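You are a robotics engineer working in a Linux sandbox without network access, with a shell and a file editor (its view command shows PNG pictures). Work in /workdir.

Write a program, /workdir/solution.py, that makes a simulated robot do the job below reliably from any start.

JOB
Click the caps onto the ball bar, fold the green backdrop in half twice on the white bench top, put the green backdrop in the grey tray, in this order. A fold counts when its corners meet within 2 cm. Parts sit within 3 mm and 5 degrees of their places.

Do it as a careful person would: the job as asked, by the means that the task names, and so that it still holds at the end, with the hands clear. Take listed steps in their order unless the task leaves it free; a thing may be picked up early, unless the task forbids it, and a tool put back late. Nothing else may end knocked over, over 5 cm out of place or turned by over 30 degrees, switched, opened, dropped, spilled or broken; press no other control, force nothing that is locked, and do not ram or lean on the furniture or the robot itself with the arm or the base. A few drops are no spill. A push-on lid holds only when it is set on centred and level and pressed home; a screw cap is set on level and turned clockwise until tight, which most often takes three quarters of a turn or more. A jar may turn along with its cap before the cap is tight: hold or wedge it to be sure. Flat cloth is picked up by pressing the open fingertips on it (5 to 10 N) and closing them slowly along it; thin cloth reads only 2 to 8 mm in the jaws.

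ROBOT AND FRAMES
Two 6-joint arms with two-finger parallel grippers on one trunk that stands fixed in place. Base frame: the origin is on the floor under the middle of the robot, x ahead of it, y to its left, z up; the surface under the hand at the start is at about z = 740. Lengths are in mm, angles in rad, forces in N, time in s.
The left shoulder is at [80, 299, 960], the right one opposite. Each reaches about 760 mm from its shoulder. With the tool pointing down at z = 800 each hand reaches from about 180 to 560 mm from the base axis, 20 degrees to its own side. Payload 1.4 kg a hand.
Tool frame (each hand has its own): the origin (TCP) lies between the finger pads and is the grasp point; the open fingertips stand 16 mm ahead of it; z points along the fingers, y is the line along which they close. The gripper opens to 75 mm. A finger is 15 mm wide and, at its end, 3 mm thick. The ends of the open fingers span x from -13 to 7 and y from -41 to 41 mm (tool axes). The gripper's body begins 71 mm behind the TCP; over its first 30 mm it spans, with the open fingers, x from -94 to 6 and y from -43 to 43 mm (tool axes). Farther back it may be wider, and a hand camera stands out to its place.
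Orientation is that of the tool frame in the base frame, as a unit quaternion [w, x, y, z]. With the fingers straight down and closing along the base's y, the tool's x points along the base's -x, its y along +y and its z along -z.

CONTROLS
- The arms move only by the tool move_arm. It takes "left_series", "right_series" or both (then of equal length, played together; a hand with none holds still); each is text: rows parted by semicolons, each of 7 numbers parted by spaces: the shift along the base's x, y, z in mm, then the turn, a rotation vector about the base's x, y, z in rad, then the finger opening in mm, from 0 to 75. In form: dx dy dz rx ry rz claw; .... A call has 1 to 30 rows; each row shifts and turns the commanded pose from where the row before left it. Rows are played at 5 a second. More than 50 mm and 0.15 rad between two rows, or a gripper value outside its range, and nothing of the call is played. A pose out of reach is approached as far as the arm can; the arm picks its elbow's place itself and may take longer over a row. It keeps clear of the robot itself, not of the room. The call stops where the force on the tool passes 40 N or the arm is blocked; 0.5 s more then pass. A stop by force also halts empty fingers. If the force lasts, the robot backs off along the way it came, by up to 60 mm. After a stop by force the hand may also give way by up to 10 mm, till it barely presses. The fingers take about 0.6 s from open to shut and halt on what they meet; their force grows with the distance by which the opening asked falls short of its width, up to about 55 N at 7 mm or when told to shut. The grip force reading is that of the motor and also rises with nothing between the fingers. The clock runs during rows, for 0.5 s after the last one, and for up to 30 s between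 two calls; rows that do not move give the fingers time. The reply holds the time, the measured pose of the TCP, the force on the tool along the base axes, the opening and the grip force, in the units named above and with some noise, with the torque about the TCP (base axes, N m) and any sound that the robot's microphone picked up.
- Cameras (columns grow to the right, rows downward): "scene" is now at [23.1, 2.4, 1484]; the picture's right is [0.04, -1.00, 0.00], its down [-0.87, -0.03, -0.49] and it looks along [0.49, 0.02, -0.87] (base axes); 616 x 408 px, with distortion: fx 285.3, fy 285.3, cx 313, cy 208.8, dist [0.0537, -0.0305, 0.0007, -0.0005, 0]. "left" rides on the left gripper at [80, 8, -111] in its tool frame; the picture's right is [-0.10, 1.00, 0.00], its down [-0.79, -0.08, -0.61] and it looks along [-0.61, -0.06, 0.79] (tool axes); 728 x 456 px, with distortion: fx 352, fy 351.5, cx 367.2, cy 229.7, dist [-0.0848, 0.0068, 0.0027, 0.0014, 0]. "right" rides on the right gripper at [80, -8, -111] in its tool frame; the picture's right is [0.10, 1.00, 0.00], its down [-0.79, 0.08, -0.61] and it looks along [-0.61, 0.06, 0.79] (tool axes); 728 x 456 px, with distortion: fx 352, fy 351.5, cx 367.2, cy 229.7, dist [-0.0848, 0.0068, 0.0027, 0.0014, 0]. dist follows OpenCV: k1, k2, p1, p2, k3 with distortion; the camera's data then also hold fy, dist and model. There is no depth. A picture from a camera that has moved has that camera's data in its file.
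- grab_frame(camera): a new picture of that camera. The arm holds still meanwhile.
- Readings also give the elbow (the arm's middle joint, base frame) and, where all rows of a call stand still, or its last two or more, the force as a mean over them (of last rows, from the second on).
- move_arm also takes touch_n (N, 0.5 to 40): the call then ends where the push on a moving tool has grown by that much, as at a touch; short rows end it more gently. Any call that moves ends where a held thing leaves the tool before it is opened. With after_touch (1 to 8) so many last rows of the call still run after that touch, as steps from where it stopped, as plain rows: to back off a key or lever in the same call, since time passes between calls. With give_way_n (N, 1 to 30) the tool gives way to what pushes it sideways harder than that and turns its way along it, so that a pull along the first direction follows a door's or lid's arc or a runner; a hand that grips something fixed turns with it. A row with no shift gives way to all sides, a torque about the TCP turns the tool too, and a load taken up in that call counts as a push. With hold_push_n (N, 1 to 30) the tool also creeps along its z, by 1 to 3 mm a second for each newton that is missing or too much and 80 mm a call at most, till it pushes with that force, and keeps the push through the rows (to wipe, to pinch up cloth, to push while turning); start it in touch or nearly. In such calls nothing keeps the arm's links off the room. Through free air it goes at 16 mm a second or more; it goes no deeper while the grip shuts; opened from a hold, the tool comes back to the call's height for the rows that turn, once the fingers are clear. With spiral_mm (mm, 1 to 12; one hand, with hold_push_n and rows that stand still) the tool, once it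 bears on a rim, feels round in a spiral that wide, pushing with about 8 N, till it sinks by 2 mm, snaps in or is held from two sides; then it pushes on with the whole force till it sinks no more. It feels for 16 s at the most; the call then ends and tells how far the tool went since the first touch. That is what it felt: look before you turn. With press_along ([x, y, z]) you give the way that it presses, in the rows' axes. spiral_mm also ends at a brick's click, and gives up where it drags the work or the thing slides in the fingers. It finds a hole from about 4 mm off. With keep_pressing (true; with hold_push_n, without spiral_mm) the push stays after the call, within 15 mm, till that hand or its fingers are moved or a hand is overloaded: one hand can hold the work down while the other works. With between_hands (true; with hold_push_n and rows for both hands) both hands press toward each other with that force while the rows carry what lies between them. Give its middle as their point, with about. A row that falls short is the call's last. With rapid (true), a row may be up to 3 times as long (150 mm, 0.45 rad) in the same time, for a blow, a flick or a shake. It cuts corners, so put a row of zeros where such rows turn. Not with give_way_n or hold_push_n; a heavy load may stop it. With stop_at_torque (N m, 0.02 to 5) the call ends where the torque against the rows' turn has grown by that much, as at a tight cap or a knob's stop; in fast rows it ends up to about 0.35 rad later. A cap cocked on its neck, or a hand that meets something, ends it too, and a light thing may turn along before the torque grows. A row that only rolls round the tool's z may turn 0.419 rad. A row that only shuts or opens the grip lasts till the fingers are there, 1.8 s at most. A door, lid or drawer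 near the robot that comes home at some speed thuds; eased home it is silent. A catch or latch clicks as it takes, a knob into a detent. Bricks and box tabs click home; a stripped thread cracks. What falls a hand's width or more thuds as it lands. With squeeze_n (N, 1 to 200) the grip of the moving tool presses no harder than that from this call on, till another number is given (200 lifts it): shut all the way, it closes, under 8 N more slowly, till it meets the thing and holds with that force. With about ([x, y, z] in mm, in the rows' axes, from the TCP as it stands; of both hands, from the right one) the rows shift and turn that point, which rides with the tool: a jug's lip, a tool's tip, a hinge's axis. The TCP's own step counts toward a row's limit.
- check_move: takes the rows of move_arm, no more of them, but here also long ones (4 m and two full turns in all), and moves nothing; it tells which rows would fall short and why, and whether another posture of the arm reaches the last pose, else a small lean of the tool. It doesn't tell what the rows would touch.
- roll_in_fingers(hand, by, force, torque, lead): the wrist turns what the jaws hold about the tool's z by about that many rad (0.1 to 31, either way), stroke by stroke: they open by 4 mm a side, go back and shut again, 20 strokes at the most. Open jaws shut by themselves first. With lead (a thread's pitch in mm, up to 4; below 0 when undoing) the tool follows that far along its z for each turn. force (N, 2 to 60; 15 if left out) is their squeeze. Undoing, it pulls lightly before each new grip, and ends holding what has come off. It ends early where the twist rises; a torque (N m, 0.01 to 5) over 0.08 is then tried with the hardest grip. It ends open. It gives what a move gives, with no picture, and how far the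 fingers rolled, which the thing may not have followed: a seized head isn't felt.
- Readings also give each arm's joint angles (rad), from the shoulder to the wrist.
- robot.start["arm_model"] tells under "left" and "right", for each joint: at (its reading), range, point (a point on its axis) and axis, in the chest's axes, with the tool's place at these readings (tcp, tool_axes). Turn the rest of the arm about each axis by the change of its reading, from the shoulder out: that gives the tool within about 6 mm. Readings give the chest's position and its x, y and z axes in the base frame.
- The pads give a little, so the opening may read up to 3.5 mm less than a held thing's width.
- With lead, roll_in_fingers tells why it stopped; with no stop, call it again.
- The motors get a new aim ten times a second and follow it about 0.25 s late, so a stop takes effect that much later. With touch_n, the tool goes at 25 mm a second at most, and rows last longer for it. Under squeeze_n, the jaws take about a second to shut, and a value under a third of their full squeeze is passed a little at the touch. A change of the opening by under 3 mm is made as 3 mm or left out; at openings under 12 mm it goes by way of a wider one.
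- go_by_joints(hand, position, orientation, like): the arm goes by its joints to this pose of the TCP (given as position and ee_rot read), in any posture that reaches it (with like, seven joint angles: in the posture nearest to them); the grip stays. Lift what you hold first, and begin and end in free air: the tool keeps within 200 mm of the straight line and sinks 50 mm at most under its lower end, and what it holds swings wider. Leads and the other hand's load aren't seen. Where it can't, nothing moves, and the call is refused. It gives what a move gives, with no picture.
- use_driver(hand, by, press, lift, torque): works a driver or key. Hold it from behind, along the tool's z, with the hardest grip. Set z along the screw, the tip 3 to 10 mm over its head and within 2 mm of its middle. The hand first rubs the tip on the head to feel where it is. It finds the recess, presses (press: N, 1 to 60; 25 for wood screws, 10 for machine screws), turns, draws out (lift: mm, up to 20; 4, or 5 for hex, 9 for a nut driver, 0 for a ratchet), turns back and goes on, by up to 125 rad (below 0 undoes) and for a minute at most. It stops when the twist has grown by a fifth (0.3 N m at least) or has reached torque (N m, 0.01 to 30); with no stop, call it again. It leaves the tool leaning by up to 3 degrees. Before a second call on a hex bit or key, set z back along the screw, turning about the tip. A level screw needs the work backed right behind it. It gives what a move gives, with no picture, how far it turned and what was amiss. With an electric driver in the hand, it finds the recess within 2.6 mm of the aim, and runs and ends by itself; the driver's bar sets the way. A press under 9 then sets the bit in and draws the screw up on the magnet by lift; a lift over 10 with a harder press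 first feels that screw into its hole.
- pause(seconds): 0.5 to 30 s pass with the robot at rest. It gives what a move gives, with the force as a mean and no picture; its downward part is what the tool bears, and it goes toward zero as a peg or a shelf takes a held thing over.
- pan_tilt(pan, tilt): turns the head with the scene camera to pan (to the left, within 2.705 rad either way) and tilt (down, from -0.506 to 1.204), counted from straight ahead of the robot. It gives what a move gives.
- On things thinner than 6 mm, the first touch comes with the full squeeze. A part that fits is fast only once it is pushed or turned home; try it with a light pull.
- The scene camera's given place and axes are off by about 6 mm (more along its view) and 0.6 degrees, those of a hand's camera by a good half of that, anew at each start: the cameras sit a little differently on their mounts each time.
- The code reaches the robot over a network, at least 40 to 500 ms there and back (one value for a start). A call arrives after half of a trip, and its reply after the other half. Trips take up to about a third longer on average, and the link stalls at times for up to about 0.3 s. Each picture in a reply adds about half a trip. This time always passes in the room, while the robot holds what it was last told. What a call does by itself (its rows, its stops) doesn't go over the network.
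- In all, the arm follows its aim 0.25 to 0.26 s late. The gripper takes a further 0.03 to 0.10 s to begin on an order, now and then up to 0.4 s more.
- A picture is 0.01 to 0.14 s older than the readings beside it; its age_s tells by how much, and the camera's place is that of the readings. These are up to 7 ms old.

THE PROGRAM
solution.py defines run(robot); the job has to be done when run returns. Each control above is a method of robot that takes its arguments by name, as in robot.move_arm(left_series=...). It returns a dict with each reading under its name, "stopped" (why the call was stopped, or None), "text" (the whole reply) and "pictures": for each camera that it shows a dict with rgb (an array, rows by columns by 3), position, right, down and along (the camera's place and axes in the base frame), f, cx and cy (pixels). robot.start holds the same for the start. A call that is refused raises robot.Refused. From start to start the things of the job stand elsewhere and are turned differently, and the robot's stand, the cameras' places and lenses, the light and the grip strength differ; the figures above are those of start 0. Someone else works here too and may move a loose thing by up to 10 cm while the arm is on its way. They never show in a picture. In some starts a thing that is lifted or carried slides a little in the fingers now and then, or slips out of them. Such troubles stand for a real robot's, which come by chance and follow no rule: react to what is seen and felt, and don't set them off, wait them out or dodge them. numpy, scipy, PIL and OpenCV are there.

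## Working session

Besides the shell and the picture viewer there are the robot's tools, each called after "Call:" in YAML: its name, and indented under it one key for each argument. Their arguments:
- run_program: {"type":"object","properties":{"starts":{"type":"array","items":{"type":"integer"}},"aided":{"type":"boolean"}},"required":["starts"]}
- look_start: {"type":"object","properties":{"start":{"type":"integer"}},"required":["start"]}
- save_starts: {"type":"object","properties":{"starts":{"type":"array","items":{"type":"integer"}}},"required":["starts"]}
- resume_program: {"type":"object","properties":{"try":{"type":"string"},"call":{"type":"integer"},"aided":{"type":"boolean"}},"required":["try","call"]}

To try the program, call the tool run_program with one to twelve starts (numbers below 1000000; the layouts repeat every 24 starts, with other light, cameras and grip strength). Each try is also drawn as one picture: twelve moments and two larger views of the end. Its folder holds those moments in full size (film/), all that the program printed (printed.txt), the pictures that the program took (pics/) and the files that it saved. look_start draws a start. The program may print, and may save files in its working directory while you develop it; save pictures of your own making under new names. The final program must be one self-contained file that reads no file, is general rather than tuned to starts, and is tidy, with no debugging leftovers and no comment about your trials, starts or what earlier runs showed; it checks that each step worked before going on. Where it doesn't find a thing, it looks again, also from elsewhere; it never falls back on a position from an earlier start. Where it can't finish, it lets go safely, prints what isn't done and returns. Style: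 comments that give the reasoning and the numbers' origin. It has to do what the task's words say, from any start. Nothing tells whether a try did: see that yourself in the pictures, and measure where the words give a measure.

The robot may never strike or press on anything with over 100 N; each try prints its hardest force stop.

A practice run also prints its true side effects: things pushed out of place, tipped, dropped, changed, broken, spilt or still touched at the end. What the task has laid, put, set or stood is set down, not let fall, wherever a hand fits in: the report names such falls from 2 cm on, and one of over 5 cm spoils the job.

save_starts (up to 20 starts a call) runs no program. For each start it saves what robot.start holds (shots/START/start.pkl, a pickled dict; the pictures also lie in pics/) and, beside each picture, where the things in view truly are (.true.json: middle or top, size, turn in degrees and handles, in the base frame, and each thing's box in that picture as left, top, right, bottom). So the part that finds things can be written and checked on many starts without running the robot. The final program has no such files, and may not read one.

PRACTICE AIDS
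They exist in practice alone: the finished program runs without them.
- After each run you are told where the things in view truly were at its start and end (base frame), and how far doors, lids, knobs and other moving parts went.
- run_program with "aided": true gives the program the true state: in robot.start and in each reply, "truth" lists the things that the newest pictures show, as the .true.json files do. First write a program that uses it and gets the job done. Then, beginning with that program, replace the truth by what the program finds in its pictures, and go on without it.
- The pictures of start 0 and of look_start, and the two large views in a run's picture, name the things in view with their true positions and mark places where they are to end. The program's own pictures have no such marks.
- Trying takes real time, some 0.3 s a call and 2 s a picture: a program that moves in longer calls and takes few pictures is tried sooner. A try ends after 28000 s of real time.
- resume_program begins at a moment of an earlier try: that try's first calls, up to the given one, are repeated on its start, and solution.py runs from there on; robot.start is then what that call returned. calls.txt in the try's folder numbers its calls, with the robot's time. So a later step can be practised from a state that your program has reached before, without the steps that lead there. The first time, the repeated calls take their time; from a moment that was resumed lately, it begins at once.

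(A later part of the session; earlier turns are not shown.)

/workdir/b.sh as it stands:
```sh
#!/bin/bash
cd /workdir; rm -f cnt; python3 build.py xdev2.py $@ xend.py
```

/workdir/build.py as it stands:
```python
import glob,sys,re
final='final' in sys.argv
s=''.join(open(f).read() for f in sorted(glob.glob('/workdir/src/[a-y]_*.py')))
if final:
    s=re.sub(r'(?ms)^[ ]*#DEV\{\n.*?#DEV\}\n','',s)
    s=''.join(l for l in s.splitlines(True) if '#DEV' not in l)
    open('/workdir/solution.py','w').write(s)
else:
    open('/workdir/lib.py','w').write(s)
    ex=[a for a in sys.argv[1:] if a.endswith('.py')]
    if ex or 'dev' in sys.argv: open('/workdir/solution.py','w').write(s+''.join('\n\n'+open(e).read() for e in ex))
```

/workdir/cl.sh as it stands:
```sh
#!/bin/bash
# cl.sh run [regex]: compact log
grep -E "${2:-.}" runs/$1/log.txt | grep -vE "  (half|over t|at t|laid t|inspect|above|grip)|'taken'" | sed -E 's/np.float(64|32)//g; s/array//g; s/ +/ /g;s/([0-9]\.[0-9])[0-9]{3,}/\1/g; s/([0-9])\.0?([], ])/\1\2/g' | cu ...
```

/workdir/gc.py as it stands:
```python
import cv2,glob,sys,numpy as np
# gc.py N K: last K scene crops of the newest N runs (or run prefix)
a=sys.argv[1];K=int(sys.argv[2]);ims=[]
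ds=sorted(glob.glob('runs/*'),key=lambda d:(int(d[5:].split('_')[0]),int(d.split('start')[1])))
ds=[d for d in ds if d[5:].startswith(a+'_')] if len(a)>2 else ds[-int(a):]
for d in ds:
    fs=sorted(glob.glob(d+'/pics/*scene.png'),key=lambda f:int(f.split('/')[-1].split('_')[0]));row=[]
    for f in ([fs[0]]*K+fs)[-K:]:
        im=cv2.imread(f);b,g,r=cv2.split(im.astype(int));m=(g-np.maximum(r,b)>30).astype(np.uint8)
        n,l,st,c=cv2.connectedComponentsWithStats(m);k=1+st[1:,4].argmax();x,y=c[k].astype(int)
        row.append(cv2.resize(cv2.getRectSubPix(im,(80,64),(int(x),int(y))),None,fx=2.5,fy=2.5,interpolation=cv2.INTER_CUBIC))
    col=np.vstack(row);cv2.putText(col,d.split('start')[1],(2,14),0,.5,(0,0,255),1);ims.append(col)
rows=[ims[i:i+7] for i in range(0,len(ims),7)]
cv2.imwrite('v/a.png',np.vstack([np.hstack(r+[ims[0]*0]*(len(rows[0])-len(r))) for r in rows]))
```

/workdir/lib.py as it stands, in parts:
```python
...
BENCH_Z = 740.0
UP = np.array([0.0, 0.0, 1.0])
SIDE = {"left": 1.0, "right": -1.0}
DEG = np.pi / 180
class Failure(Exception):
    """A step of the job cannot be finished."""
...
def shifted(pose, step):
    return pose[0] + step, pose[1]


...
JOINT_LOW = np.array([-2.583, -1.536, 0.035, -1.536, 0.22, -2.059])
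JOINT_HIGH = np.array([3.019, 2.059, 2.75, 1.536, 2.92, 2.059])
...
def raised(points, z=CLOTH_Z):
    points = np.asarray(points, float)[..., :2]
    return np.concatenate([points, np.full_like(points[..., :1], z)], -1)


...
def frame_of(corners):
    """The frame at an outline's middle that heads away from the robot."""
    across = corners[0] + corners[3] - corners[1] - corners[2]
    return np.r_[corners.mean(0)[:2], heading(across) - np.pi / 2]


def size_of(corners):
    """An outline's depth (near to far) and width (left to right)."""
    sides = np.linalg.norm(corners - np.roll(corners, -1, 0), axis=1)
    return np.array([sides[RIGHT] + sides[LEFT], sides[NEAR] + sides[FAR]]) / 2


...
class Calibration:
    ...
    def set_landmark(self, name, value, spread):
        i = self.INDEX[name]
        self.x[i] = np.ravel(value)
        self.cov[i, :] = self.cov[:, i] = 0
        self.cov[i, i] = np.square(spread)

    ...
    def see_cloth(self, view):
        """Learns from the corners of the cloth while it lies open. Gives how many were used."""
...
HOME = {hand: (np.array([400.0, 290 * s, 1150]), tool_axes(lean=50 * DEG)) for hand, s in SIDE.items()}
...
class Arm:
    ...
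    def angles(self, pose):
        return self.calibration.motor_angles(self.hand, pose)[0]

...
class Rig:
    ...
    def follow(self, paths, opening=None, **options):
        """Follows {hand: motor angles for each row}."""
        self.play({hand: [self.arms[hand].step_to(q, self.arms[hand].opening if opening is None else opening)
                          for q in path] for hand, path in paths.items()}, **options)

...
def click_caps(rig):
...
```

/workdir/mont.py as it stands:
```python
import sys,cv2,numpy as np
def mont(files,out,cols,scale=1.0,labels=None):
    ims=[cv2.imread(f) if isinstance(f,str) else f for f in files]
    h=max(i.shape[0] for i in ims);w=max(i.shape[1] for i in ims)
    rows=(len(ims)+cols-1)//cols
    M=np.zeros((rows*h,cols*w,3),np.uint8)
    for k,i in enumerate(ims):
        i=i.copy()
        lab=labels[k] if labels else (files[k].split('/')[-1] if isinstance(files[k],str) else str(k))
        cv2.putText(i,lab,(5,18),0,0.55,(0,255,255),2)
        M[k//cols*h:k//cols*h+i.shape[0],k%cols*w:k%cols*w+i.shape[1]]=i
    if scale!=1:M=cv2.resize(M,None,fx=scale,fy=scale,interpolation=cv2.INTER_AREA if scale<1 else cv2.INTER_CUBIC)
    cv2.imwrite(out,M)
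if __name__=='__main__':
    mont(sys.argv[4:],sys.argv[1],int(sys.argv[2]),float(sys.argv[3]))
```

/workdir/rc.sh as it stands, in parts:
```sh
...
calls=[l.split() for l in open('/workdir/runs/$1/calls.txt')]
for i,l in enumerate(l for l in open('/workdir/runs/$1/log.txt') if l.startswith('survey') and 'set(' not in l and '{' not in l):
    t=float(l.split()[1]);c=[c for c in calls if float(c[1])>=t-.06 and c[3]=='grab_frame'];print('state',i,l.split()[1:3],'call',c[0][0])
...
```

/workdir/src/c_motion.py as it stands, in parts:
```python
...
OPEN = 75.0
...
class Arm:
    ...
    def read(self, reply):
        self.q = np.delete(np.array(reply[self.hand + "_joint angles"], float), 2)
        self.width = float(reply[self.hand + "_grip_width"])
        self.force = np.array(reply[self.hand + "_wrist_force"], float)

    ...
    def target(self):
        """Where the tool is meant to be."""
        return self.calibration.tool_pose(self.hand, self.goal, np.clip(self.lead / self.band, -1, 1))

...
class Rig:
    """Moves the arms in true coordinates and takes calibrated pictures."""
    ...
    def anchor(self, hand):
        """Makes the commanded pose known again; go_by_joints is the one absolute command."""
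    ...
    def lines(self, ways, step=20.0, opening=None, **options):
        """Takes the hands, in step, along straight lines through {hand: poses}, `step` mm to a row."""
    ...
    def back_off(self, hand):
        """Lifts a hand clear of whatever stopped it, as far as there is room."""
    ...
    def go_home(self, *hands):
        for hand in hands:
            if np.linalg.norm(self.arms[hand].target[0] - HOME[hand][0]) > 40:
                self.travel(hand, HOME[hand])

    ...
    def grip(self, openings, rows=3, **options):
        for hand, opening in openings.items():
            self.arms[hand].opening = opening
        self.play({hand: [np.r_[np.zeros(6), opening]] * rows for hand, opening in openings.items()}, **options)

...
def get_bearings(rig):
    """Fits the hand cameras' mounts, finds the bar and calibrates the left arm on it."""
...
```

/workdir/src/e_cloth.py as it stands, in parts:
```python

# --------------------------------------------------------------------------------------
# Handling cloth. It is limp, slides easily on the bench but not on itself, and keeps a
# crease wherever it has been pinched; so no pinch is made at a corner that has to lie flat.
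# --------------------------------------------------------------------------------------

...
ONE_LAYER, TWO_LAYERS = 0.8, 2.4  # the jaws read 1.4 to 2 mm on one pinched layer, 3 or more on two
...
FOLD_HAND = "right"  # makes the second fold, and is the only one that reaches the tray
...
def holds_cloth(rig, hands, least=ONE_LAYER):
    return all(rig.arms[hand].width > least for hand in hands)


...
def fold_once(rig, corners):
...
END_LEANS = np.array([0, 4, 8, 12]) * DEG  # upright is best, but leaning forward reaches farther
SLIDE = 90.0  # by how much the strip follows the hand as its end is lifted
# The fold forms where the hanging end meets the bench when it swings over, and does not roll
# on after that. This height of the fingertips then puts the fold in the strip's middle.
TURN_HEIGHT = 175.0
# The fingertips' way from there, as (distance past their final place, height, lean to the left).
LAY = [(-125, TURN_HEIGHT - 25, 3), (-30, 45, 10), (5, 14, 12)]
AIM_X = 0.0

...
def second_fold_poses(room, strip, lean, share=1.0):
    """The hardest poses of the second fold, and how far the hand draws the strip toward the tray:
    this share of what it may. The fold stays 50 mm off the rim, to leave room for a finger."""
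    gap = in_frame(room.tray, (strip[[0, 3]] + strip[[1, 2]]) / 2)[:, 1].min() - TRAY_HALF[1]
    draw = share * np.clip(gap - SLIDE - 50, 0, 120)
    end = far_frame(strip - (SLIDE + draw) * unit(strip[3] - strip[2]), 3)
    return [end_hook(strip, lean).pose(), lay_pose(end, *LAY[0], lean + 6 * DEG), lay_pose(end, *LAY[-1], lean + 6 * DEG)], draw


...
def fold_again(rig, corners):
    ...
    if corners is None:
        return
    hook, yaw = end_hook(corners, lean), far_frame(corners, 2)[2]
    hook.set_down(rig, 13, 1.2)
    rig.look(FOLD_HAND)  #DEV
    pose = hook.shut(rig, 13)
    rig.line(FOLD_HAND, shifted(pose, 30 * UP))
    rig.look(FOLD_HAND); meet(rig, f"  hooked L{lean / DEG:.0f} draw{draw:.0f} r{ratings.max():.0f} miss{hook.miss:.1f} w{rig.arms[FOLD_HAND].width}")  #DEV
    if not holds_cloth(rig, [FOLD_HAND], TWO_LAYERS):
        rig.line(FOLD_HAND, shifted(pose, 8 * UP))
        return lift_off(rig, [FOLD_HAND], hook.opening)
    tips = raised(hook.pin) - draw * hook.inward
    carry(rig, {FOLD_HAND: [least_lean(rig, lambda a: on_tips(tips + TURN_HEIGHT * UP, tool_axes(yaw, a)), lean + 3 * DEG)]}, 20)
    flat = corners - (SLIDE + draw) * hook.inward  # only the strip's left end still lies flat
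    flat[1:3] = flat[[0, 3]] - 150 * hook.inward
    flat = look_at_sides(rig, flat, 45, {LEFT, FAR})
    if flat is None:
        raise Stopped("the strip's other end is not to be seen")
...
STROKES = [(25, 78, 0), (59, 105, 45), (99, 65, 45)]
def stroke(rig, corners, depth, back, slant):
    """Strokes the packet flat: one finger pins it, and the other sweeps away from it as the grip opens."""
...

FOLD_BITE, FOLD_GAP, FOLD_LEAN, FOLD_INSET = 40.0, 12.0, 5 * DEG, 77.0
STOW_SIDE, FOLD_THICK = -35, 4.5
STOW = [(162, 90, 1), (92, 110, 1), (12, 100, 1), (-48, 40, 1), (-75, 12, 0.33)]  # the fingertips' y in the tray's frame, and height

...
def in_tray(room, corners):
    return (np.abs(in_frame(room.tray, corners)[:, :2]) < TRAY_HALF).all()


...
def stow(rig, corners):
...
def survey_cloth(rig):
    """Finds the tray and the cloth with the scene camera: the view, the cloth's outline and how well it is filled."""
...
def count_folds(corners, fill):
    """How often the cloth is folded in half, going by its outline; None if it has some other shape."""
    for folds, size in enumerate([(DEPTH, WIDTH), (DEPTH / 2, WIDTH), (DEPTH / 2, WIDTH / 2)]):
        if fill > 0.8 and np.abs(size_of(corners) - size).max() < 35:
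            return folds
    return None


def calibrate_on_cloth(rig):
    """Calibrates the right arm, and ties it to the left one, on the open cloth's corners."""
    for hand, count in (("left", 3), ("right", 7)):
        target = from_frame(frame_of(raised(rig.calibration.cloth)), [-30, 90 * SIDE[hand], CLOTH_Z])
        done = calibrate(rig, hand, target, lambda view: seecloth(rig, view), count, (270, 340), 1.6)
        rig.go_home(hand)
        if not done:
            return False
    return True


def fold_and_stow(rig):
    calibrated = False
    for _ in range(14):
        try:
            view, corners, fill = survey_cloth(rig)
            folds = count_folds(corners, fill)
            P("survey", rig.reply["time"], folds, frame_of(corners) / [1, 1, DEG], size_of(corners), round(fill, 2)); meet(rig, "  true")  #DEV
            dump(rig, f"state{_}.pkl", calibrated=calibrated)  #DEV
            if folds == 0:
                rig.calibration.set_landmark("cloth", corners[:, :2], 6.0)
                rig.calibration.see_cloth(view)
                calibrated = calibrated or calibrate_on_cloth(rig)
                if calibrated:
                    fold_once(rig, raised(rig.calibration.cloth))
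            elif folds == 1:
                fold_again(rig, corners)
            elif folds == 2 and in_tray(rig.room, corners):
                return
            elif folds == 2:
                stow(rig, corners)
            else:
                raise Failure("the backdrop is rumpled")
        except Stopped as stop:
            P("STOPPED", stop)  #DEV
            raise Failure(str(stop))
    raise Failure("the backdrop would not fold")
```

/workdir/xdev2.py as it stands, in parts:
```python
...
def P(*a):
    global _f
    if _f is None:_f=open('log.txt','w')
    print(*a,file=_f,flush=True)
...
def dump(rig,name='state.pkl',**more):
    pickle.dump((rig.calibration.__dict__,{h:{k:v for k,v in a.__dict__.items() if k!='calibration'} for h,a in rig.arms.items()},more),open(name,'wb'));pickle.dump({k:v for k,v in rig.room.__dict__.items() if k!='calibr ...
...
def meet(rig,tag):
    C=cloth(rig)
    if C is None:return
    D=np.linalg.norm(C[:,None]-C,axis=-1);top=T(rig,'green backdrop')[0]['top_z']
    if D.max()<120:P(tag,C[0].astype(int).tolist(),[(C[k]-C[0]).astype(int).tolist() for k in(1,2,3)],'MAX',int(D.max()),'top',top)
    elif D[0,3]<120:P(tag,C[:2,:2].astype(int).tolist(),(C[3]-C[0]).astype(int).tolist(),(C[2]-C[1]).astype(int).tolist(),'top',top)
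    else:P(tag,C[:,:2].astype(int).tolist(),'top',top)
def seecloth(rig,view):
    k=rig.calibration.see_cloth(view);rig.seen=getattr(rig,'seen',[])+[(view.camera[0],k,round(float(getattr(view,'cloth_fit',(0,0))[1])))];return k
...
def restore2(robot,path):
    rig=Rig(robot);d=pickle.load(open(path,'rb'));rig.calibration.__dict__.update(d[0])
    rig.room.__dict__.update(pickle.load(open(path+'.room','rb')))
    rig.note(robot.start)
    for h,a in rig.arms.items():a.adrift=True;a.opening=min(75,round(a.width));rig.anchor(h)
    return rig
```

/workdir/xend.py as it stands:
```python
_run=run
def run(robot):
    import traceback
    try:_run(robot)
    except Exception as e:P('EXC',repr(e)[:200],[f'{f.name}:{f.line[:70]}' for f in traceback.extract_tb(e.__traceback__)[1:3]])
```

```bash
cd /workdir; python3 - <<'E'
s=open('src/e_cloth.py').read()
s=s.replace("SLIDE = 90.0 ","SLIDE = 115.0 ").replace("TURN_HEIGHT = 175.0","TURN_HEIGHT = 197.0").replace("(5, 14, 12)]\nAIM_X = 0.0","(13, 14, 12)]\nAIM_X = 4.0")
s=s.replace("np.clip(gap - SLIDE - 50, 0, 120)","np.clip(gap - SLIDE - 80, 0, 120)")
s=s.replace("= 40.0, 12.0, 5 * DEG, 77.0","= 52.0, 12.0, 5 * DEG, 77.0").replace("STOW_SIDE, FOLD_THICK = -35, 4.5","STOW_SIDE, FOLD_THICK = -35, 3.5")
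s=s.replace("STOW = [(162, 90, 1), (92, 110, 1), (12, 100, 1), (-48, 40, 1), (-75, 12, 0.33)]","STOW = [(170, 110, 1), (105, 128, 1), (50, 128, 1), (5, 95, 1), (-38, 40, 1), (-63, 12, 0.33)]")
s=s.replace("    if not holds_cloth(rig, [FOLD_HAND], TWO_LAYERS):\n","    if not holds_cloth(rig, [FOLD_HAND], TWO_LAYERS) or rig.arms[FOLD_HAND].width > 6:\n")
s=s.replace("lambda view: seecloth(rig, view)","rig.calibration.see_cloth")
a=s.index("def fold_and_stow")
s=s[:a]+'''def fold_and_stow(rig, done):
    """Does whatever the look of the cloth calls for, until it lies in the tray; notes its progress in `done`."""
    calibrated, strokes = False, []
    for _ in range(24):
        try:
            view, corners, fill = survey_cloth(rig)
            folds = count_folds(corners, fill)
            P("survey", rig.reply["time"], folds, frame_of(corners) / [1, 1, DEG], size_of(corners), round(fill, 2)); meet(rig, f"  true{len(strokes)}")  #DEV
            dump(rig, f"state{_}.pkl", calibrated=calibrated)  #DEV
            if folds == 0:
                rig.calibration.set_landmark("cloth", corners[:, :2], 6.0)
                rig.calibration.see_cloth(view)
                calibrated = calibrated or calibrate_on_cloth(rig)
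                if calibrated:
                    fold_once(rig, raised(rig.calibration.cloth))
            elif folds == 1:
                strokes = list(STROKES)
                fold_again(rig, corners)
            elif folds is None:
                raise Failure("the backdrop is rumpled")
            elif strokes:
                stroke(rig, corners, *strokes.pop(0))
            else:
                done.add("fold")
                if in_tray(rig.room, corners):
                    return done.add("stow")
                stow(rig, corners)
        except Stopped as stop:
            P("STOPPED", stop)  #DEV
            let_go(rig)
    raise Failure("the backdrop would not keep its shape")
'''
open('src/e_cloth.py','w').write(s)
s=open('src/c_motion.py').read()
s=s.replace('''

# --------------------------------------------------------------------------------------
# Looking round''','''

def let_go(rig):
    """Sets down whatever the hands hold, where they are, and lifts them clear."""
    for hand in SIDE:
        rig.anchor(hand)
    full = {hand: arm for hand, arm in rig.arms.items() if arm.opening == 0 and arm.width > 0.8}
    if full:
        try:
            rig.lines({hand: [shifted(arm.target, min(BENCH_Z + 30 - arm.target[0][2], 0) * UP)] for hand, arm in full.items()},
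                      10, touch_n=15)
        except Stopped:
            pass  # it has touched down
        try:
            rig.grip({hand: min(arm.width + 25, OPEN) for hand, arm in full.items()})
        except Stopped:
            pass
    for hand in SIDE:
        rig.back_off(hand)


# --------------------------------------------------------------------------------------
# Looking round''')
open('src/c_motion.py','w').write(s)
E
cat > src/f_main.py <<'E'


# --------------------------------------------------------------------------------------
# The job
# --------------------------------------------------------------------------------------

STEPS = {"caps": "click the caps onto the ball bar", "fold": "fold the backdrop twice", "stow": "put the backdrop in the tray"}


def run(robot):
    rig, done = Rig(robot), set()
    try:
        get_bearings(rig)
        click_caps(rig)
        done.add("caps")
        fold_and_stow(rig, done)
    except (Failure, Stopped, robot.Refused) as trouble:
        P("FAILED", repr(trouble))  #DEV
        print(f"Gave up: {trouble}. Not done:", "; ".join(text for step, text in STEPS.items() if step not in done))
        try:
            let_go(rig)
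            rig.go_home(*SIDE)
        except (Stopped, robot.Refused):
            print("A hand could not be taken back to its resting place.")
E
cat > x70.py <<'E'
def run(robot):
    rig=Rig(robot);get_bearings(rig)
    fold_and_stow(rig,set())
E
./b.sh x70.py
```

```text
(no output)
```

Call:
run_program:
  starts: [0,2,5,6,7,9,10,11]
  aided: true

```text
start 0: the program ran to its end; ended at 306 s after 174 calls; force stops 0; side effects: none; picture: runs/195_start0/film.png
truly, at the start (base frame, mm): sphere cap middle [653.0, 451.0, 759.0], turned -31.0 degrees; sphere cap middle [361.0, 394.0, 759.0], turned 169.0 degrees; sphere cap middle [281.0, 362.0, 759.0], turned -144.0 degrees; sphere cap middle [476.0, 379.0, 759.0], turned 149.0 degrees; green backdrop middle [440.0, 44.0, 741.0], its own corners [[278.0, 225.0, 741.0], [296.0, -154.0, 741.0], [604.0, -137.0, 741.0], [582.0, 241.0, 742.0]], 98% lying open; white bench top top [498.0, -295.0, 740.0], turned -90.0 degrees; tray top [412.0, -342.0, 744.0], turned -90.0 degrees; ball bar middle [383.0, 290.0, 771.0], turned -90.0 degrees; grey tray middle [412.0, -342.0, 752.0], turned -90.0 degrees
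truly, at the end (base frame, mm): sphere cap middle [653.0, 451.0, 759.0], turned -31.0 degrees; sphere cap middle [361.0, 394.0, 759.0], turned 169.0 degrees; sphere cap middle [281.0, 362.0, 759.0], turned -144.0 degrees; sphere cap middle [476.0, 379.0, 759.0], turned 149.0 degrees; green backdrop middle [436.0, -344.0, 749.0], its own corners [[502.0, -245.0, 745.0], [500.0, -253.0, 755.0], [498.0, -242.0, 751.0], [502.0, -251.0, 747.0]], 25% lying open; white bench top top [498.0, -295.0, 740.0], turned -90.0 degrees; tray top [412.0, -342.0, 744.0], turned -90.0 degrees; ball bar middle [383.0, 290.0, 771.0], turned -90.0 degrees; grey tray middle [412.0, -342.0, 752.0], turned -90.0 degrees

start 2: the program ran to its end; ended at 532 s after 309 calls; force stops 0; side effects: none; picture: runs/195_start2/film.png
truly, at the start (base frame, mm): sphere cap middle [546.0, 408.0, 759.0], turned -100.0 degrees; sphere cap middle [461.0, 504.0, 759.0], turned 75.0 degrees; sphere cap middle [641.0, 464.0, 759.0], turned -38.0 degrees; sphere cap middle [444.0, 432.0, 759.0], turned -157.0 degrees; green backdrop middle [492.0, 82.0, 741.0], its own corners [[313.0, 247.0, 741.0], [368.0, -129.0, 741.0], [673.0, -83.0, 741.0], [615.0, 291.0, 742.0]], 99% lying open; white bench top top [598.0, -245.0, 740.0], turned -90.0 degrees; tray top [565.0, -274.0, 744.0], turned -85.0 degrees; ball bar middle [483.0, 340.0, 771.0], turned -90.0 degrees
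truly, at the end (base frame, mm): sphere cap middle [546.0, 408.0, 759.0], turned -100.0 degrees; sphere cap middle [461.0, 504.0, 759.0], turned 75.0 degrees; sphere cap middle [641.0, 464.0, 759.0], turned -38.0 degrees; sphere cap middle [444.0, 432.0, 759.0], turned -157.0 degrees; green backdrop middle [527.0, -292.0, 749.0], its own corners [[593.0, -189.0, 745.0], [599.0, -211.0, 753.0], [594.0, -195.0, 751.0], [596.0, -203.0, 747.0]], 25% lying open; white bench top top [598.0, -245.0, 740.0], turned -90.0 degrees; tray top [566.0, -274.0, 744.0], turned -85.0 degrees; hexagon post middle [509.0, -496.0, 776.0], turned -90.0 degrees; hexagon post middle [567.0, -496.0, 776.0], turned -90.0 degrees; grey tray middle [566.0, -274.0, 752.0], turned -85.0 degrees; hexagon post middle [451.0, -496.0, 776.0], turned -90.0 degrees; hexagon post middle [625.0, -496.0, 776.0], turned -90.0 degrees; post holder middle [538.0, -525.0, 747.0], turned -90.0 degrees; hexagon post middle [509.0, -554.0, 776.0], turned -90.0 degrees; hexagon post middle [567.0, -554.0, 776.0], turned -90.0 degrees; hexagon post middle [625.0, -554.0, 776.0], turned -90.0 degrees

start 5: the program ran to its end; ended at 470 s after 306 calls; force stops 0; side effects: none; picture: runs/195_start5/film.png
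truly, at the start (base frame, mm): sphere cap middle [363.0, 367.0, 759.0], turned -75.0 degrees; sphere cap middle [568.0, 369.0, 759.0], turned -92.0 degrees; sphere cap middle [272.0, 385.0, 759.0], turned 87.0 degrees; sphere cap middle [395.0, 459.0, 759.0], turned -61.0 degrees; green backdrop middle [439.0, 30.0, 741.0], its own corners [[249.0, 182.0, 741.0], [330.0, -189.0, 741.0], [631.0, -122.0, 741.0], [546.0, 247.0, 742.0]], 99% lying open; white bench top top [498.0, -295.0, 740.0], turned -90.0 degrees; tray top [395.0, -358.0, 744.0], turned -84.0 degrees; ball bar middle [383.0, 290.0, 771.0], turned -90.0 degrees
truly, at the end (base frame, mm): sphere cap middle [363.0, 367.0, 759.0], turned -75.0 degrees; sphere cap middle [568.0, 369.0, 759.0], turned -92.0 degrees; sphere cap middle [272.0, 385.0, 759.0], turned 87.0 degrees; sphere cap middle [395.0, 459.0, 759.0], turned -61.0 degrees; green backdrop middle [441.0, -373.0, 749.0], its own corners [[513.0, -281.0, 745.0], [510.0, -282.0, 753.0], [509.0, -277.0, 750.0], [514.0, -285.0, 747.0]], 25% lying open; white bench top top [498.0, -295.0, 740.0], turned -90.0 degrees; tray top [395.0, -358.0, 744.0], turned -84.0 degrees; hexagon post middle [467.0, -546.0, 776.0], turned -90.0 degrees; hexagon post middle [409.0, -546.0, 776.0], turned -90.0 degrees; hexagon post middle [525.0, -546.0, 776.0], turned -90.0 degrees; hexagon post middle [351.0, -546.0, 776.0], turned -90.0 degrees; post holder middle [438.0, -575.0, 747.0], turned -90.0 degrees; grey tray middle [395.0, -358.0, 752.0], turned -84.0 degrees; hexagon post middle [467.0, -604.0, 776.0], turned -90.0 degrees; hexagon post middle [409.0, -604.0, 776.0], turned -90.0 degrees; hexagon post middle [525.0, -604.0, 776.0], turned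 -90.0 degrees

start 6: the program ran to its end; ended at 322 s after 171 calls; force stops 0; side effects: none; picture: runs/195_start6/film.png
truly, at the start (base frame, mm): sphere cap middle [308.0, 458.0, 759.0], turned -95.0 degrees; sphere cap middle [675.0, 287.0, 759.0], turned 16.0 degrees; sphere cap middle [237.0, 379.0, 759.0], turned 15.0 degrees; sphere cap middle [537.0, 457.0, 759.0], turned 102.0 degrees; green backdrop middle [433.0, 23.0, 741.0], its own corners [[256.0, 190.0, 741.0], [307.0, -187.0, 741.0], [612.0, -144.0, 741.0], [558.0, 231.0, 742.0]], 99% lying open; white bench top top [498.0, -295.0, 740.0], turned -90.0 degrees; tray top [404.0, -333.0, 744.0], turned -86.0 degrees; ball bar middle [383.0, 290.0, 771.0], turned -90.0 degrees; grey tray middle [404.0, -333.0, 752.0], turned -86.0 degrees
truly, at the end (base frame, mm): sphere cap middle [308.0, 458.0, 759.0], turned -95.0 degrees; sphere cap middle [675.0, 287.0, 759.0], turned 16.0 degrees; sphere cap middle [237.0, 379.0, 759.0], turned 15.0 degrees; sphere cap middle [537.0, 457.0, 759.0], turned 102.0 degrees; green backdrop middle [435.0, -338.0, 749.0], its own corners [[498.0, -244.0, 745.0], [501.0, -242.0, 754.0], [499.0, -232.0, 750.0], [497.0, -248.0, 747.0]], 25% lying open; white bench top top [498.0, -295.0, 740.0], turned -90.0 degrees; tray top [404.0, -333.0, 744.0], turned -86.0 degrees; ball bar middle [383.0, 290.0, 771.0], turned -90.0 degrees; grey tray middle [404.0, -333.0, 752.0], turned -86.0 degrees

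start 7: the program ran to its end; ended at 366 s after 170 calls; force stops 0; side effects: none; picture: runs/195_start7/film.png
truly, at the start (base frame, mm): sphere cap middle [369.0, 407.0, 759.0], turned 150.0 degrees; sphere cap middle [671.0, 347.0, 759.0], turned -40.0 degrees; sphere cap middle [475.0, 358.0, 759.0], turned -75.0 degrees; sphere cap middle [601.0, 382.0, 759.0], turned -87.0 degrees; green backdrop middle [534.0, 26.0, 741.0], its own corners [[373.0, 208.0, 741.0], [389.0, -171.0, 741.0], [697.0, -156.0, 741.0], [677.0, 222.0, 742.0]], 99% lying open; white bench top top [598.0, -295.0, 740.0], turned -90.0 degrees; tray top [553.0, -377.0, 744.0], turned -87.0 degrees; ball bar middle [483.0, 290.0, 771.0], turned -90.0 degrees
truly, at the end (base frame, mm): sphere cap middle [369.0, 407.0, 759.0], turned 150.0 degrees; sphere cap middle [671.0, 347.0, 759.0], turned -40.0 degrees; sphere cap middle [475.0, 358.0, 759.0], turned -75.0 degrees; sphere cap middle [601.0, 382.0, 759.0], turned -87.0 degrees; green backdrop middle [513.0, -380.0, 749.0], its own corners [[580.0, -282.0, 745.0], [580.0, -292.0, 753.0], [578.0, -281.0, 750.0], [580.0, -286.0, 747.0]], 25% lying open; white bench top top [598.0, -295.0, 740.0], turned -90.0 degrees; tray top [553.0, -377.0, 744.0], turned -87.0 degrees; ball bar middle [483.0, 290.0, 771.0], turned -90.0 degrees; grey tray middle [553.0, -377.0, 752.0], turned -87.0 degrees

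start 9: the program ran to its end; ended at 359 s after 193 calls; force stops 0; side effects: none; picture: runs/195_start9/film.png
truly, at the start (base frame, mm): sphere cap middle [479.0, 461.0, 759.0], turned -106.0 degrees; sphere cap middle [410.0, 474.0, 759.0], turned -73.0 degrees; sphere cap middle [641.0, 430.0, 759.0], turned 80.0 degrees; sphere cap middle [327.0, 423.0, 759.0], turned 62.0 degrees; green backdrop middle [524.0, 84.0, 741.0], its own corners [[344.0, 247.0, 741.0], [402.0, -128.0, 741.0], [706.0, -79.0, 741.0], [645.0, 294.0, 742.0]], 99% lying open; white bench top top [548.0, -245.0, 740.0], turned -90.0 degrees; tray top [513.0, -323.0, 744.0], turned -87.0 degrees; ball bar middle [433.0, 340.0, 771.0], turned -90.0 degrees
truly, at the end (base frame, mm): sphere cap middle [479.0, 461.0, 759.0], turned -106.0 degrees; sphere cap middle [410.0, 474.0, 759.0], turned -73.0 degrees; sphere cap middle [641.0, 430.0, 759.0], turned 80.0 degrees; sphere cap middle [327.0, 423.0, 759.0], turned 62.0 degrees; green backdrop middle [454.0, -4.0, 745.0], its own corners [[526.0, 92.0, 741.0], [524.0, 78.0, 765.0], [516.0, 99.0, 744.0], [527.0, 86.0, 743.0]], 26% lying open; white bench top top [548.0, -245.0, 740.0], turned -90.0 degrees; tray top [513.0, -323.0, 744.0], turned -87.0 degrees; ball bar middle [433.0, 340.0, 771.0], turned -90.0 degrees

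start 10: the program ran to its end; ended at 292 s after 166 calls; force stops 0; side effects: none; picture: runs/195_start10/film.png
truly, at the start (base frame, mm): sphere cap middle [613.0, 347.0, 759.0], turned -86.0 degrees; sphere cap middle [408.0, 371.0, 759.0], turned -10.0 degrees; sphere cap middle [248.0, 357.0, 759.0], turned 78.0 degrees; sphere cap middle [350.0, 429.0, 759.0], turned 177.0 degrees; green backdrop middle [444.0, 21.0, 741.0], its own corners [[277.0, 197.0, 741.0], [306.0, -181.0, 741.0], [613.0, -156.0, 741.0], [580.0, 221.0, 742.0]], 99% lying open; white bench top top [498.0, -295.0, 740.0], turned -90.0 degrees; tray top [436.0, -350.0, 744.0], turned -103.0 degrees; ball bar middle [383.0, 290.0, 771.0], turned -90.0 degrees
truly, at the end (base frame, mm): sphere cap middle [613.0, 347.0, 759.0], turned -86.0 degrees; sphere cap middle [408.0, 371.0, 759.0], turned -10.0 degrees; sphere cap middle [248.0, 357.0, 759.0], turned 78.0 degrees; sphere cap middle [350.0, 429.0, 759.0], turned 177.0 degrees; green backdrop middle [408.0, -350.0, 749.0], its own corners [[497.0, -272.0, 745.0], [497.0, -284.0, 754.0], [497.0, -271.0, 750.0], [496.0, -277.0, 747.0]], 25% lying open; white bench top top [498.0, -295.0, 740.0], turned -90.0 degrees; tray top [436.0, -350.0, 744.0], turned -103.0 degrees; ball bar middle [383.0, 290.0, 771.0], turned -90.0 degrees; grey tray middle [436.0, -350.0, 752.0], turned -103.0 degrees

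start 11: the program ran to its end; ended at 321 s after 191 calls; force stops 0; side effects: none; picture: runs/195_start11/film.png
truly, at the start (base frame, mm): sphere cap middle [506.0, 302.0, 765.0], turned -75.0 degrees; sphere cap middle [701.0, 381.0, 759.0], turned -8.0 degrees; sphere cap middle [517.0, 391.0, 759.0], turned 7.0 degrees; sphere cap middle [432.0, 317.0, 759.0], turned 64.0 degrees; green backdrop middle [582.0, -9.0, 741.0], its own corners [[406.0, 158.0, 741.0], [455.0, -218.0, 741.0], [760.0, -177.0, 741.0], [708.0, 198.0, 742.0]], 99% lying open; white bench top top [648.0, -345.0, 740.0], turned -90.0 degrees; tray top [524.0, -404.0, 744.0], turned -92.0 degrees; ball bar middle [533.0, 240.0, 771.0], turned -90.0 degrees
truly, at the end (base frame, mm): sphere cap middle [506.0, 302.0, 765.0], turned -75.0 degrees; sphere cap middle [701.0, 381.0, 759.0], turned -8.0 degrees; sphere cap middle [517.0, 391.0, 759.0], turned 7.0 degrees; sphere cap middle [432.0, 317.0, 759.0], turned 64.0 degrees; green backdrop middle [502.0, -402.0, 749.0], its own corners [[577.0, -308.0, 745.0], [573.0, -319.0, 754.0], [568.0, -306.0, 752.0], [578.0, -314.0, 748.0]], 25% lying open; white bench top top [648.0, -345.0, 740.0], turned -90.0 degrees; tray top [524.0, -404.0, 744.0], turned -92.0 degrees; ball bar middle [533.0, 240.0, 771.0], turned -90.0 degrees; grey tray middle [524.0, -404.0, 752.0], turned -92.0 degrees
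```

```bash
cd /workdir; cat > sum.py <<'E'
import sys,glob,re,ast
# sum.py RUN [-v]: one line per start: fold 1, hook width, bench, tray, troubles
for d in sorted(glob.glob(f'runs/{sys.argv[1]}_*'),key=lambda d:int(d.split('start')[1])):
    L=open(d+'/log.txt').read().splitlines();o=[];prev=None
    for i,l in enumerate(L):
        l=l.strip()
        if l.startswith('hooked'):
            o.append('F1'+''.join(re.findall(r'\] (\[[^\[\]]*\]) (\[[^\[\]]*\])',L[[j for j in range(i) if L[j].strip().startswith('true')][-1]])[0]).replace(' ','')+' '+re.search(r'L\d+',l)[0]+re.search(r' w[\d.]+',l)[0])
        if l.startswith('slung'):o.append(re.search(r'w[\d.]+',l)[0])
        if l.startswith('true0') and 'MAX' in l:o.append(re.search(r'\[(\[.*\])\] MAX',l)[1].replace(' ','').replace('],[',' ')+'='+re.search(r'MAX (\d+)',l)[1]+'/'+str(int(float(l.split()[-1]))-740))
        if re.match('STOPPED|EXC|FAILED|TIGHT|REPLY',l):o.append(l[:70])
    q=[]
    for x in o:
        if q and q[-1][0]==x:q[-1][1]+=1
        else:q.append([x,1])
    print(d.split('start')[1]+':',' | '.join(x+(f' x{n}' if n>1 else '') for x,n in q)[:600])
E
python3 sum.py 195
```

```text
0: F1[-1,-3,2][1,2,2] L0 w3.1 | [-5,2,10 -4,13,5 -1,-3,2]=16/23 | w8.5 | [-2,-8,10 -4,3,6 0,-6,2]=12/30
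2: F1[1,-5,2][-10,0,2] L8 w4.0 | [4,-11,8 0,5,6 2,-6,2]=16/27 | w4.0 | [6,-22,8 1,-6,6 3,-14,2]=24/32 x18 | EXC Failure('the backdrop would not keep its shape') ['run:fold_and_st
5: F1[0,-4,2][1,1,2] L0 w2.8 | [-4,-8,7 -5,3,6 0,-3,2]=11/21 | w7.0 | [-3,-1,8 -4,4,5 1,-4,2]=9/28 x18 | EXC Failure('the backdrop would not keep its shape') ['run:fold_and_st
6: F1[0,-3,2][1,3,1] L0 w3.5 | [6,-1,10 4,11,7 0,-3,2]=15/23 | w10.0 | [3,2,9 1,12,5 -1,-4,2]=16/34
7: F1[-1,-2,2][1,3,1] L0 w5.3 | [-3,-3,8 -4,5,6 0,-2,2]=9/19 | w8.0 | [0,-10,8 -2,1,5 0,-4,2]=12/30
9: F1[1,-5,2][-13,-2,3] L0 w3.7 | REPLY 226.9 ['stopped in row 20 (right hand): the arm was blocked; the | STOPPED stopped in row 20 (right hand): the arm was blocked; the comma | REPLY 233.4 ['stopped in row 20 (right hand): the arm was blocked; the | STOPPED stopped in row 20 (right hand): the arm was blocked; the comma | REPLY 239.9 ['stopped in row 20 (right hand): the arm was blocked; the | STOPPED stopped in row 20 (right hand): the arm was blocked; the comma | REPLY 246.4 ['stopped in row 20 (right hand): the arm was blocked; the | STOPPED stopped in row 20 (right hand): the arm was blocke
10: F1[-1,-3,2][1,3,1] L0 w3.2 | [-1,-1,8 -2,11,5 -1,-4,2]=15/25 | w8.5 | [0,-12,9 0,1,5 -1,-5,2]=15/30
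11: F1[1,-4,2][-12,-2,2] L0 w3.2 | [-3,-5,9 -9,9,6 1,-6,2]=18/24 | w8.7 | [-4,-11,9 -9,2,7 1,-6,3]=14/32
```

```bash
cd /workdir; W=170 ./cl.sh 195_start5 | tail -7; W=170 ./cl.sh 195_start2 | tail -6; W=190 ./cl.sh 195_start9 | sed -n '1,32p' | grep -v "tray scene"; python3 gc.py 195 1
```

```text
 sides scene {0, 2, 3} [-0.2 -0.1 -0.1 -0 -1.1 -0 0.6 -0.2] ['', '', '', [2, 2]]
 tray scene [ 394.5 -354.7 6 ] (np.int64(87), np.int64(99), 103)
survey 465 2 [ 442 -380.7 2.5] [155.8 202.9] 0.88
 true0 [513, -281, 745] [[-3, -1, 8], [-4, 4, 5], [1, -4, 2]] MAX 9 top 768.0
 sides right {0, 2, 3} [-5.6 11 0.2 0 1.2 0 -1.1 17.3] ['', '', '', [4, 16]]
 sides scene {0, 2, 3} [-0 -0.1 -0.2 -0 -1.2 -0 0.6 0.1] ['', '', '', [2, 3]]
EXC Failure('the backdrop would not keep its shape') ['run:fold_and_stow(rig,set())', 'fold_and_stow:raise Failure("the backdrop would not keep its shape")']
 tray scene [ 566.4 -268.3 5.2] (np.int64(85), np.int64(97), 97)
survey 526.5 2 [ 528.7 -293.4 4.3] [158.6 207 ] 0.91
 true0 [593, -189, 745] [[6, -22, 8], [1, -6, 6], [3, -14, 2]] MAX 24 top 772.0
 sides right {2, 3} [-0.1 1.1 0 0 3.4 0.2 1.1 0.8] ['', '', '', [8, 5]]
 sides scene {0, 2, 3} [-0.2 -0 -0.1 -0 0.2 0 -0.8 -0 ] ['', '', '', [6, 4]]
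EXC Failure('the backdrop would not keep its shape') ['run:fold_and_stow(rig,set())', 'fold_and_stow:raise Failure("the backdrop would not keep its shape")']
survey 52.3 0 [520.7 85 9 ] [305 375.9] 0.96
 true0 [[344, 247], [402, -128], [706, -79], [645, 294]] top 752.0
 pinch plan [522 84.1 9.3] [484.5 72.9 9.3] [10 9 7.9] [-26 -19.4 -13.7] [10 9 7.9] [10 9 7.9]
 press left [ 0.2 -1.5 3.3] [ 0 -0.1 -0.1] 11.5
 press right [-3.7 -0.1 3 ] [-0.3 0.2 0 ] 11.4
survey 143.5 0 [492.3 80.9 10.1] [305.8 380.7] 0.96
 true0 [[314, 240], [378, -136], [682, -81], [612, 295]] top 746.0
 pinch plan [492.8 80.8 10.3] [492.8 80.8 10.3] [10 9 7.9] [-1 5.4 7.9]
 hover [2, 2] [(2, (0.3)), (2, (0.5))] [True, True] [[-4, 0], [-2, 1], [-1, 0], [-4, 5]]
 press left [-1.3 -1.4 1.3] [-0.1 0.3 0.1] 16.7
 press right [-2.7 1 0.5] [0 0.7 0.3] 17.5
 pinched t 163.8 l e[-2 -5 1] w2.2 r e[ 0 -0 -0] w2.2
 strip plan [366 65.9 0 ] [10 10 10 10] 300
 hang t 171.4 l e[-3 0 -4] w2.2 r e[-4 1 -6] w2.2
survey 190.1 1 [445.7 64.5 0.5] [152.3 385.3] 0.95
 true0 [[521, 258], [526, -129]] [1, -5, 2] [-13, -2, 3] top 752.0
 sides right {0, 1, 2} [ 3.9 0 -0.1 -0 0.3 -0.7 5.7 0 ] ['', '', [-3, -1], [5, 0]]
 press right [-0.3 -0.3 1.1] [-0.1 -0 -0.1] 18.0
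 hooked L0 draw64 r10 miss-0.3 w3.7 [[522, 252], [501, -121]] [2, -6, 2] [-5, 7, 7] top 788.0
 sides right {0, 2, 3} [ 2.1 15.2 1.3 0 1.6 0 -1.3 6 ] ['', '', '', [-1, -2]]
 turn x-3 y-235 rot1 [[525, 87], [490, -180]] [1, -6, 2] [0, 10, 6] top 955.0
 down [3, 6, 6, 6] [526, 92, 741] [[-11, -66, 6], [-22, -62, 15], [1, -6, 2]] MAX 67 top 772.0
 REPLY 226.9 ['stopped in row 20 (right hand): the arm was blocked; the commanded pose is now the measured one']
STOPPED stopped in row 20 (right hand): the arm was blocked; the commanded pose is now the measured one
 REPLY 233.4 ['stopped in row 20 (right hand): the arm was blocked; the commanded pose is now the measured one']
STOPPED stopped in row 20 (right hand): the arm was blocked; the commanded pose is now the measured one
 REPLY 239.9 ['stopped in row 20 (right hand): the arm was blocked; the commanded pose is now the measured one']
STOPPED stopped in row 20 (right hand): the arm was blocked; the commanded pose is now the measured one
 REPLY 246.4 ['stopped in row 20 (right hand): the arm was blocked; the commanded pose is now the measured one']
```

View /workdir/v/a.png

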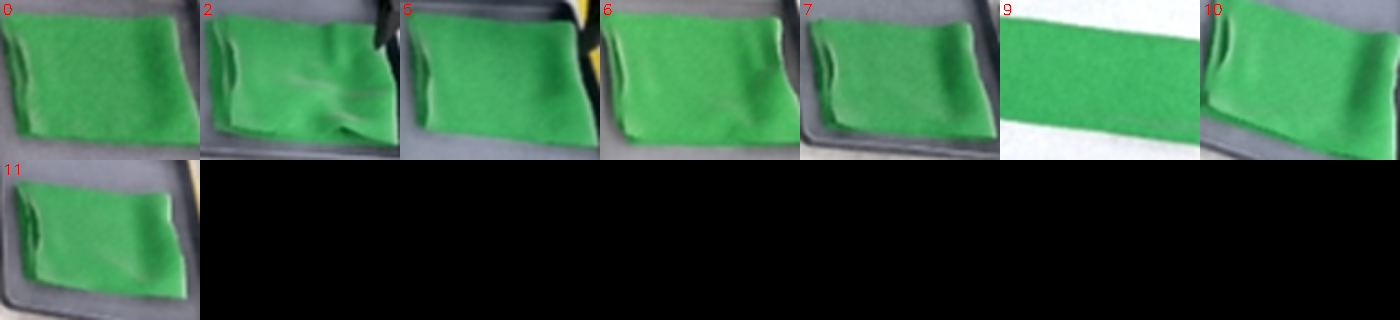

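```bash
cd /workdir; ls runs/195_start9/film; grep -n "22[0-9]\.\|21[0-9]\." runs/195_start9/calls.txt | head -20; python3 mont.py v/a.png 2 0.8 $(ls runs/195_start9/film/*.png | sort -V | sed -n '8p;12p')
```

```text
00_0s.png
01_20s.png
02_37s.png
03_61s.png
04_87s.png
05_108s.png
06_137s.png
07_161s.png
08_190s.png
09_241s.png
10_287s.png
11_359s.png
126:126 215.7 s move_arm
127:127 215.8 s grab_frame
128:128 217.4 s move_arm
129:129 219.3 s move_arm
130:130 221.5 s move_arm
131:131 221.7 s check_move
132:132 226.9 s move_arm
133:133 228.0 s go_by_joints
134:134 228.2 s check_move
```

View /workdir/v/a.png

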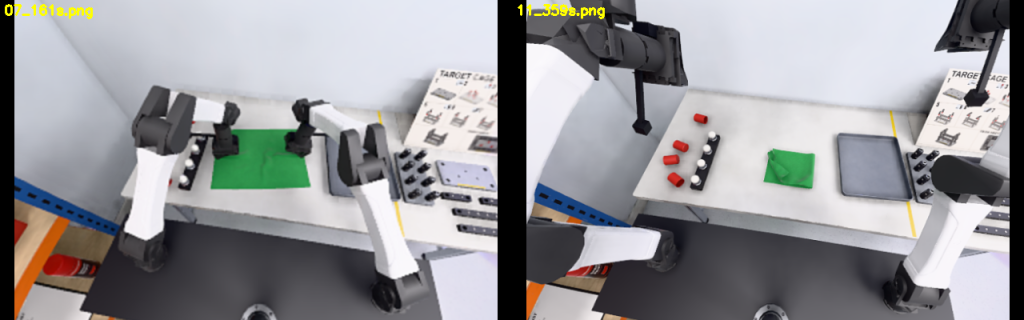

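```bash
cd /workdir; cat > x84.py <<'E'
def run(robot):
    r=robot.start
    for k in ('right_joint angles','right_position','right_ee_rot','right_elbow','right_wrist_force','right_moment','left_joint angles'):P(k,np.round(r[k],3).tolist())
    rig=restore2(robot,'/workdir/runs/195_start9/state1.pkl');arm=rig.arms['right']
    q=arm.angles(HOME['right']);P('home',np.round(q,3).tolist(),'q',np.round(arm.q,3).tolist(),JOINT_LOW.round(2).tolist(),JOINT_HIGH.round(2).tolist())
    for k in range(8):
        try:rig.follow({'right':[arm.goal+(q-arm.goal)/(8-k)]*2})
        except Stopped as s:P(s);rig.anchor('right')
        P(np.round(arm.goal,2).tolist(),np.round(arm.q-arm.goal,2).tolist(),arm.force,rig.reply['right_elbow'])
E
./b.sh x84.py; ./cl.sh 195_start9 | tail -3; sed -n '133,140p' runs/195_start9/calls.txt
```

```text
 REPLY 357.3 ['stopped in row 20 (right hand): the arm was blocked; the commanded pose is now the measured one']
STOPPED stopped in row 20 (right hand): the arm was blocked; the commanded pose is now the measured one
EXC Failure('the backdrop would not keep its shape') ['run:fold_and_stow(rig,set())', 'fold_and_stow:raise Failure("the backdrop would not keep its shape")']
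133 228.0 s go_by_joints
134 228.2 s check_move
135 233.4 s move_arm
136 234.5 s go_by_joints
137 234.7 s check_move
138 239.9 s move_arm
139 241.0 s go_by_joints
140 241.2 s check_move
```

Call:
resume_program:
  try: "195_start9"
  call: 132
  aided: true

```text
start 9: the program ran to its end; ended at 238 s after 11 calls; force stops 0; side effects: none; picture: runs/196_start9/film.png
truly, at the start (base frame, mm): sphere cap middle [479.0, 461.0, 759.0], turned -106.0 degrees; sphere cap middle [410.0, 474.0, 759.0], turned -73.0 degrees; sphere cap middle [641.0, 430.0, 759.0], turned 80.0 degrees; sphere cap middle [327.0, 423.0, 759.0], turned 62.0 degrees; green backdrop middle [524.0, 84.0, 741.0], its own corners [[344.0, 247.0, 741.0], [402.0, -128.0, 741.0], [706.0, -79.0, 741.0], [645.0, 294.0, 742.0]], 99% lying open; white bench top top [548.0, -245.0, 740.0], turned -90.0 degrees; tray top [513.0, -323.0, 744.0], turned -87.0 degrees; ball bar middle [433.0, 340.0, 771.0], turned -90.0 degrees
truly, at the end (base frame, mm): sphere cap middle [479.0, 461.0, 759.0], turned -106.0 degrees; sphere cap middle [410.0, 474.0, 759.0], turned -73.0 degrees; sphere cap middle [641.0, 430.0, 759.0], turned 80.0 degrees; sphere cap middle [327.0, 423.0, 759.0], turned 62.0 degrees; green backdrop middle [454.0, -4.0, 745.0], its own corners [[526.0, 92.0, 741.0], [524.0, 78.0, 765.0], [516.0, 99.0, 744.0], [527.0, 86.0, 743.0]], 26% lying open; white bench top top [548.0, -245.0, 740.0], turned -90.0 degrees; tray top [513.0, -323.0, 744.0], turned -87.0 degrees; ball bar middle [433.0, 340.0, 771.0], turned -90.0 degrees; grey tray middle [513.0, -323.0, 752.0], turned -87.0 degrees; hexagon post middle [401.0, -496.0, 776.0], turned -90.0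 degrees; hexagon post middle [459.0, -496.0, 776.0], turned -90.0 degrees; hexagon post middle [517.0, -496.0, 776.0], turned -90.0 degrees
```

```bash
cd /workdir; cat $(ls -d runs/* | sort -V | tail -1)/log.txt | cut -c1-200
```

```text
right_joint angles [0.049, 0.698, 0.0, 0.037, 1.531, 1.616, 0.042]
right_position [525.3, -282.5, 1197.3]
right_ee_rot [0.425, 0.006, 0.905, -0.001]
right_elbow [249.1, -291.0, 1161.9]
right_wrist_force [0.3, 0.2, 0.2]
right_moment [0.03, -0.03, -0.01]
left_joint angles [0.066, -0.199, 0.0, 1.496, 0.942, 1.635, -0.038]
  REPLY 226.9 ['stopped in row 20 (right hand): the arm was blocked; the commanded pose is now the measured one']
home [0.05, -0.208, 1.524, 0.946, 1.62, 0.037] q [0.051, 0.691, 0.038, 1.52, 1.616, 0.042] [-2.58, -1.54, 0.04, -1.54, 0.22, -2.06] [3.02, 2.06, 2.75, 1.54, 2.92, 2.06]
[0.05, 0.58, 0.22, 1.46, 1.62, 0.04] [-0.0, 0.04, -0.09, 0.05, -0.0, 0.0] [-1.5  0.1 -5. ] [235.0, -291.0, 1174.1]
[0.05, 0.47, 0.41, 1.38, 1.62, 0.04] [0.0, 0.16, -0.34, 0.14, 0.0, -0.0] [2.5 0.9 3.6] [235.0, -291.0, 1174.1]
  REPLY 231.9 ['right hand out of reach, approached as far as the arm can: row 1 (row 1: joint 4 at its end (1 is at the shoulder); short by 10.0 mm and 0.0 rad)']
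a pose was out of reach
[0.05, 0.62, 0.1, 1.52, 1.62, 0.04] [-0.0, 0.0, -0.04, 0.0, -0.0, 0.0] [1.5 0.3 7.5] [233.1, -291.0, 1175.0]
[0.05, 0.46, 0.39, 1.41, 1.62, 0.04] [-0.0, 0.11, -0.23, 0.11, -0.0, 0.0] [-0.9  1.3 -4.9] [221.1, -291.8, 1183.0]
[0.05, 0.29, 0.67, 1.29, 1.62, 0.04] [-0.0, 0.25, -0.49, 0.24, -0.0, 0.0] [-0.7  1.9 -3.1] [215.0, -292.9, 1187.0]
[0.05, 0.12, 0.96, 1.18, 1.62, 0.04] [-0.0, -0.02, 0.01, 0.01, -0.0, 0.0] [2.1 0.  6.4] [107.1, -298.0, 1222.9]
[0.05, -0.04, 1.24, 1.06, 1.62, 0.04] [-0.0, -0.01, 0.01, -0.0, 0.0, 0.0] [4.5 0.2 5.5] [66.1, -299.9, 1223.9]
[0.05, -0.21, 1.52, 0.95, 1.62, 0.04] [-0.0, -0.01, 0.01, -0.0, 0.0, 0.0] [4.  0.6 6.3] [23.1, -302.1, 1218.2]
```

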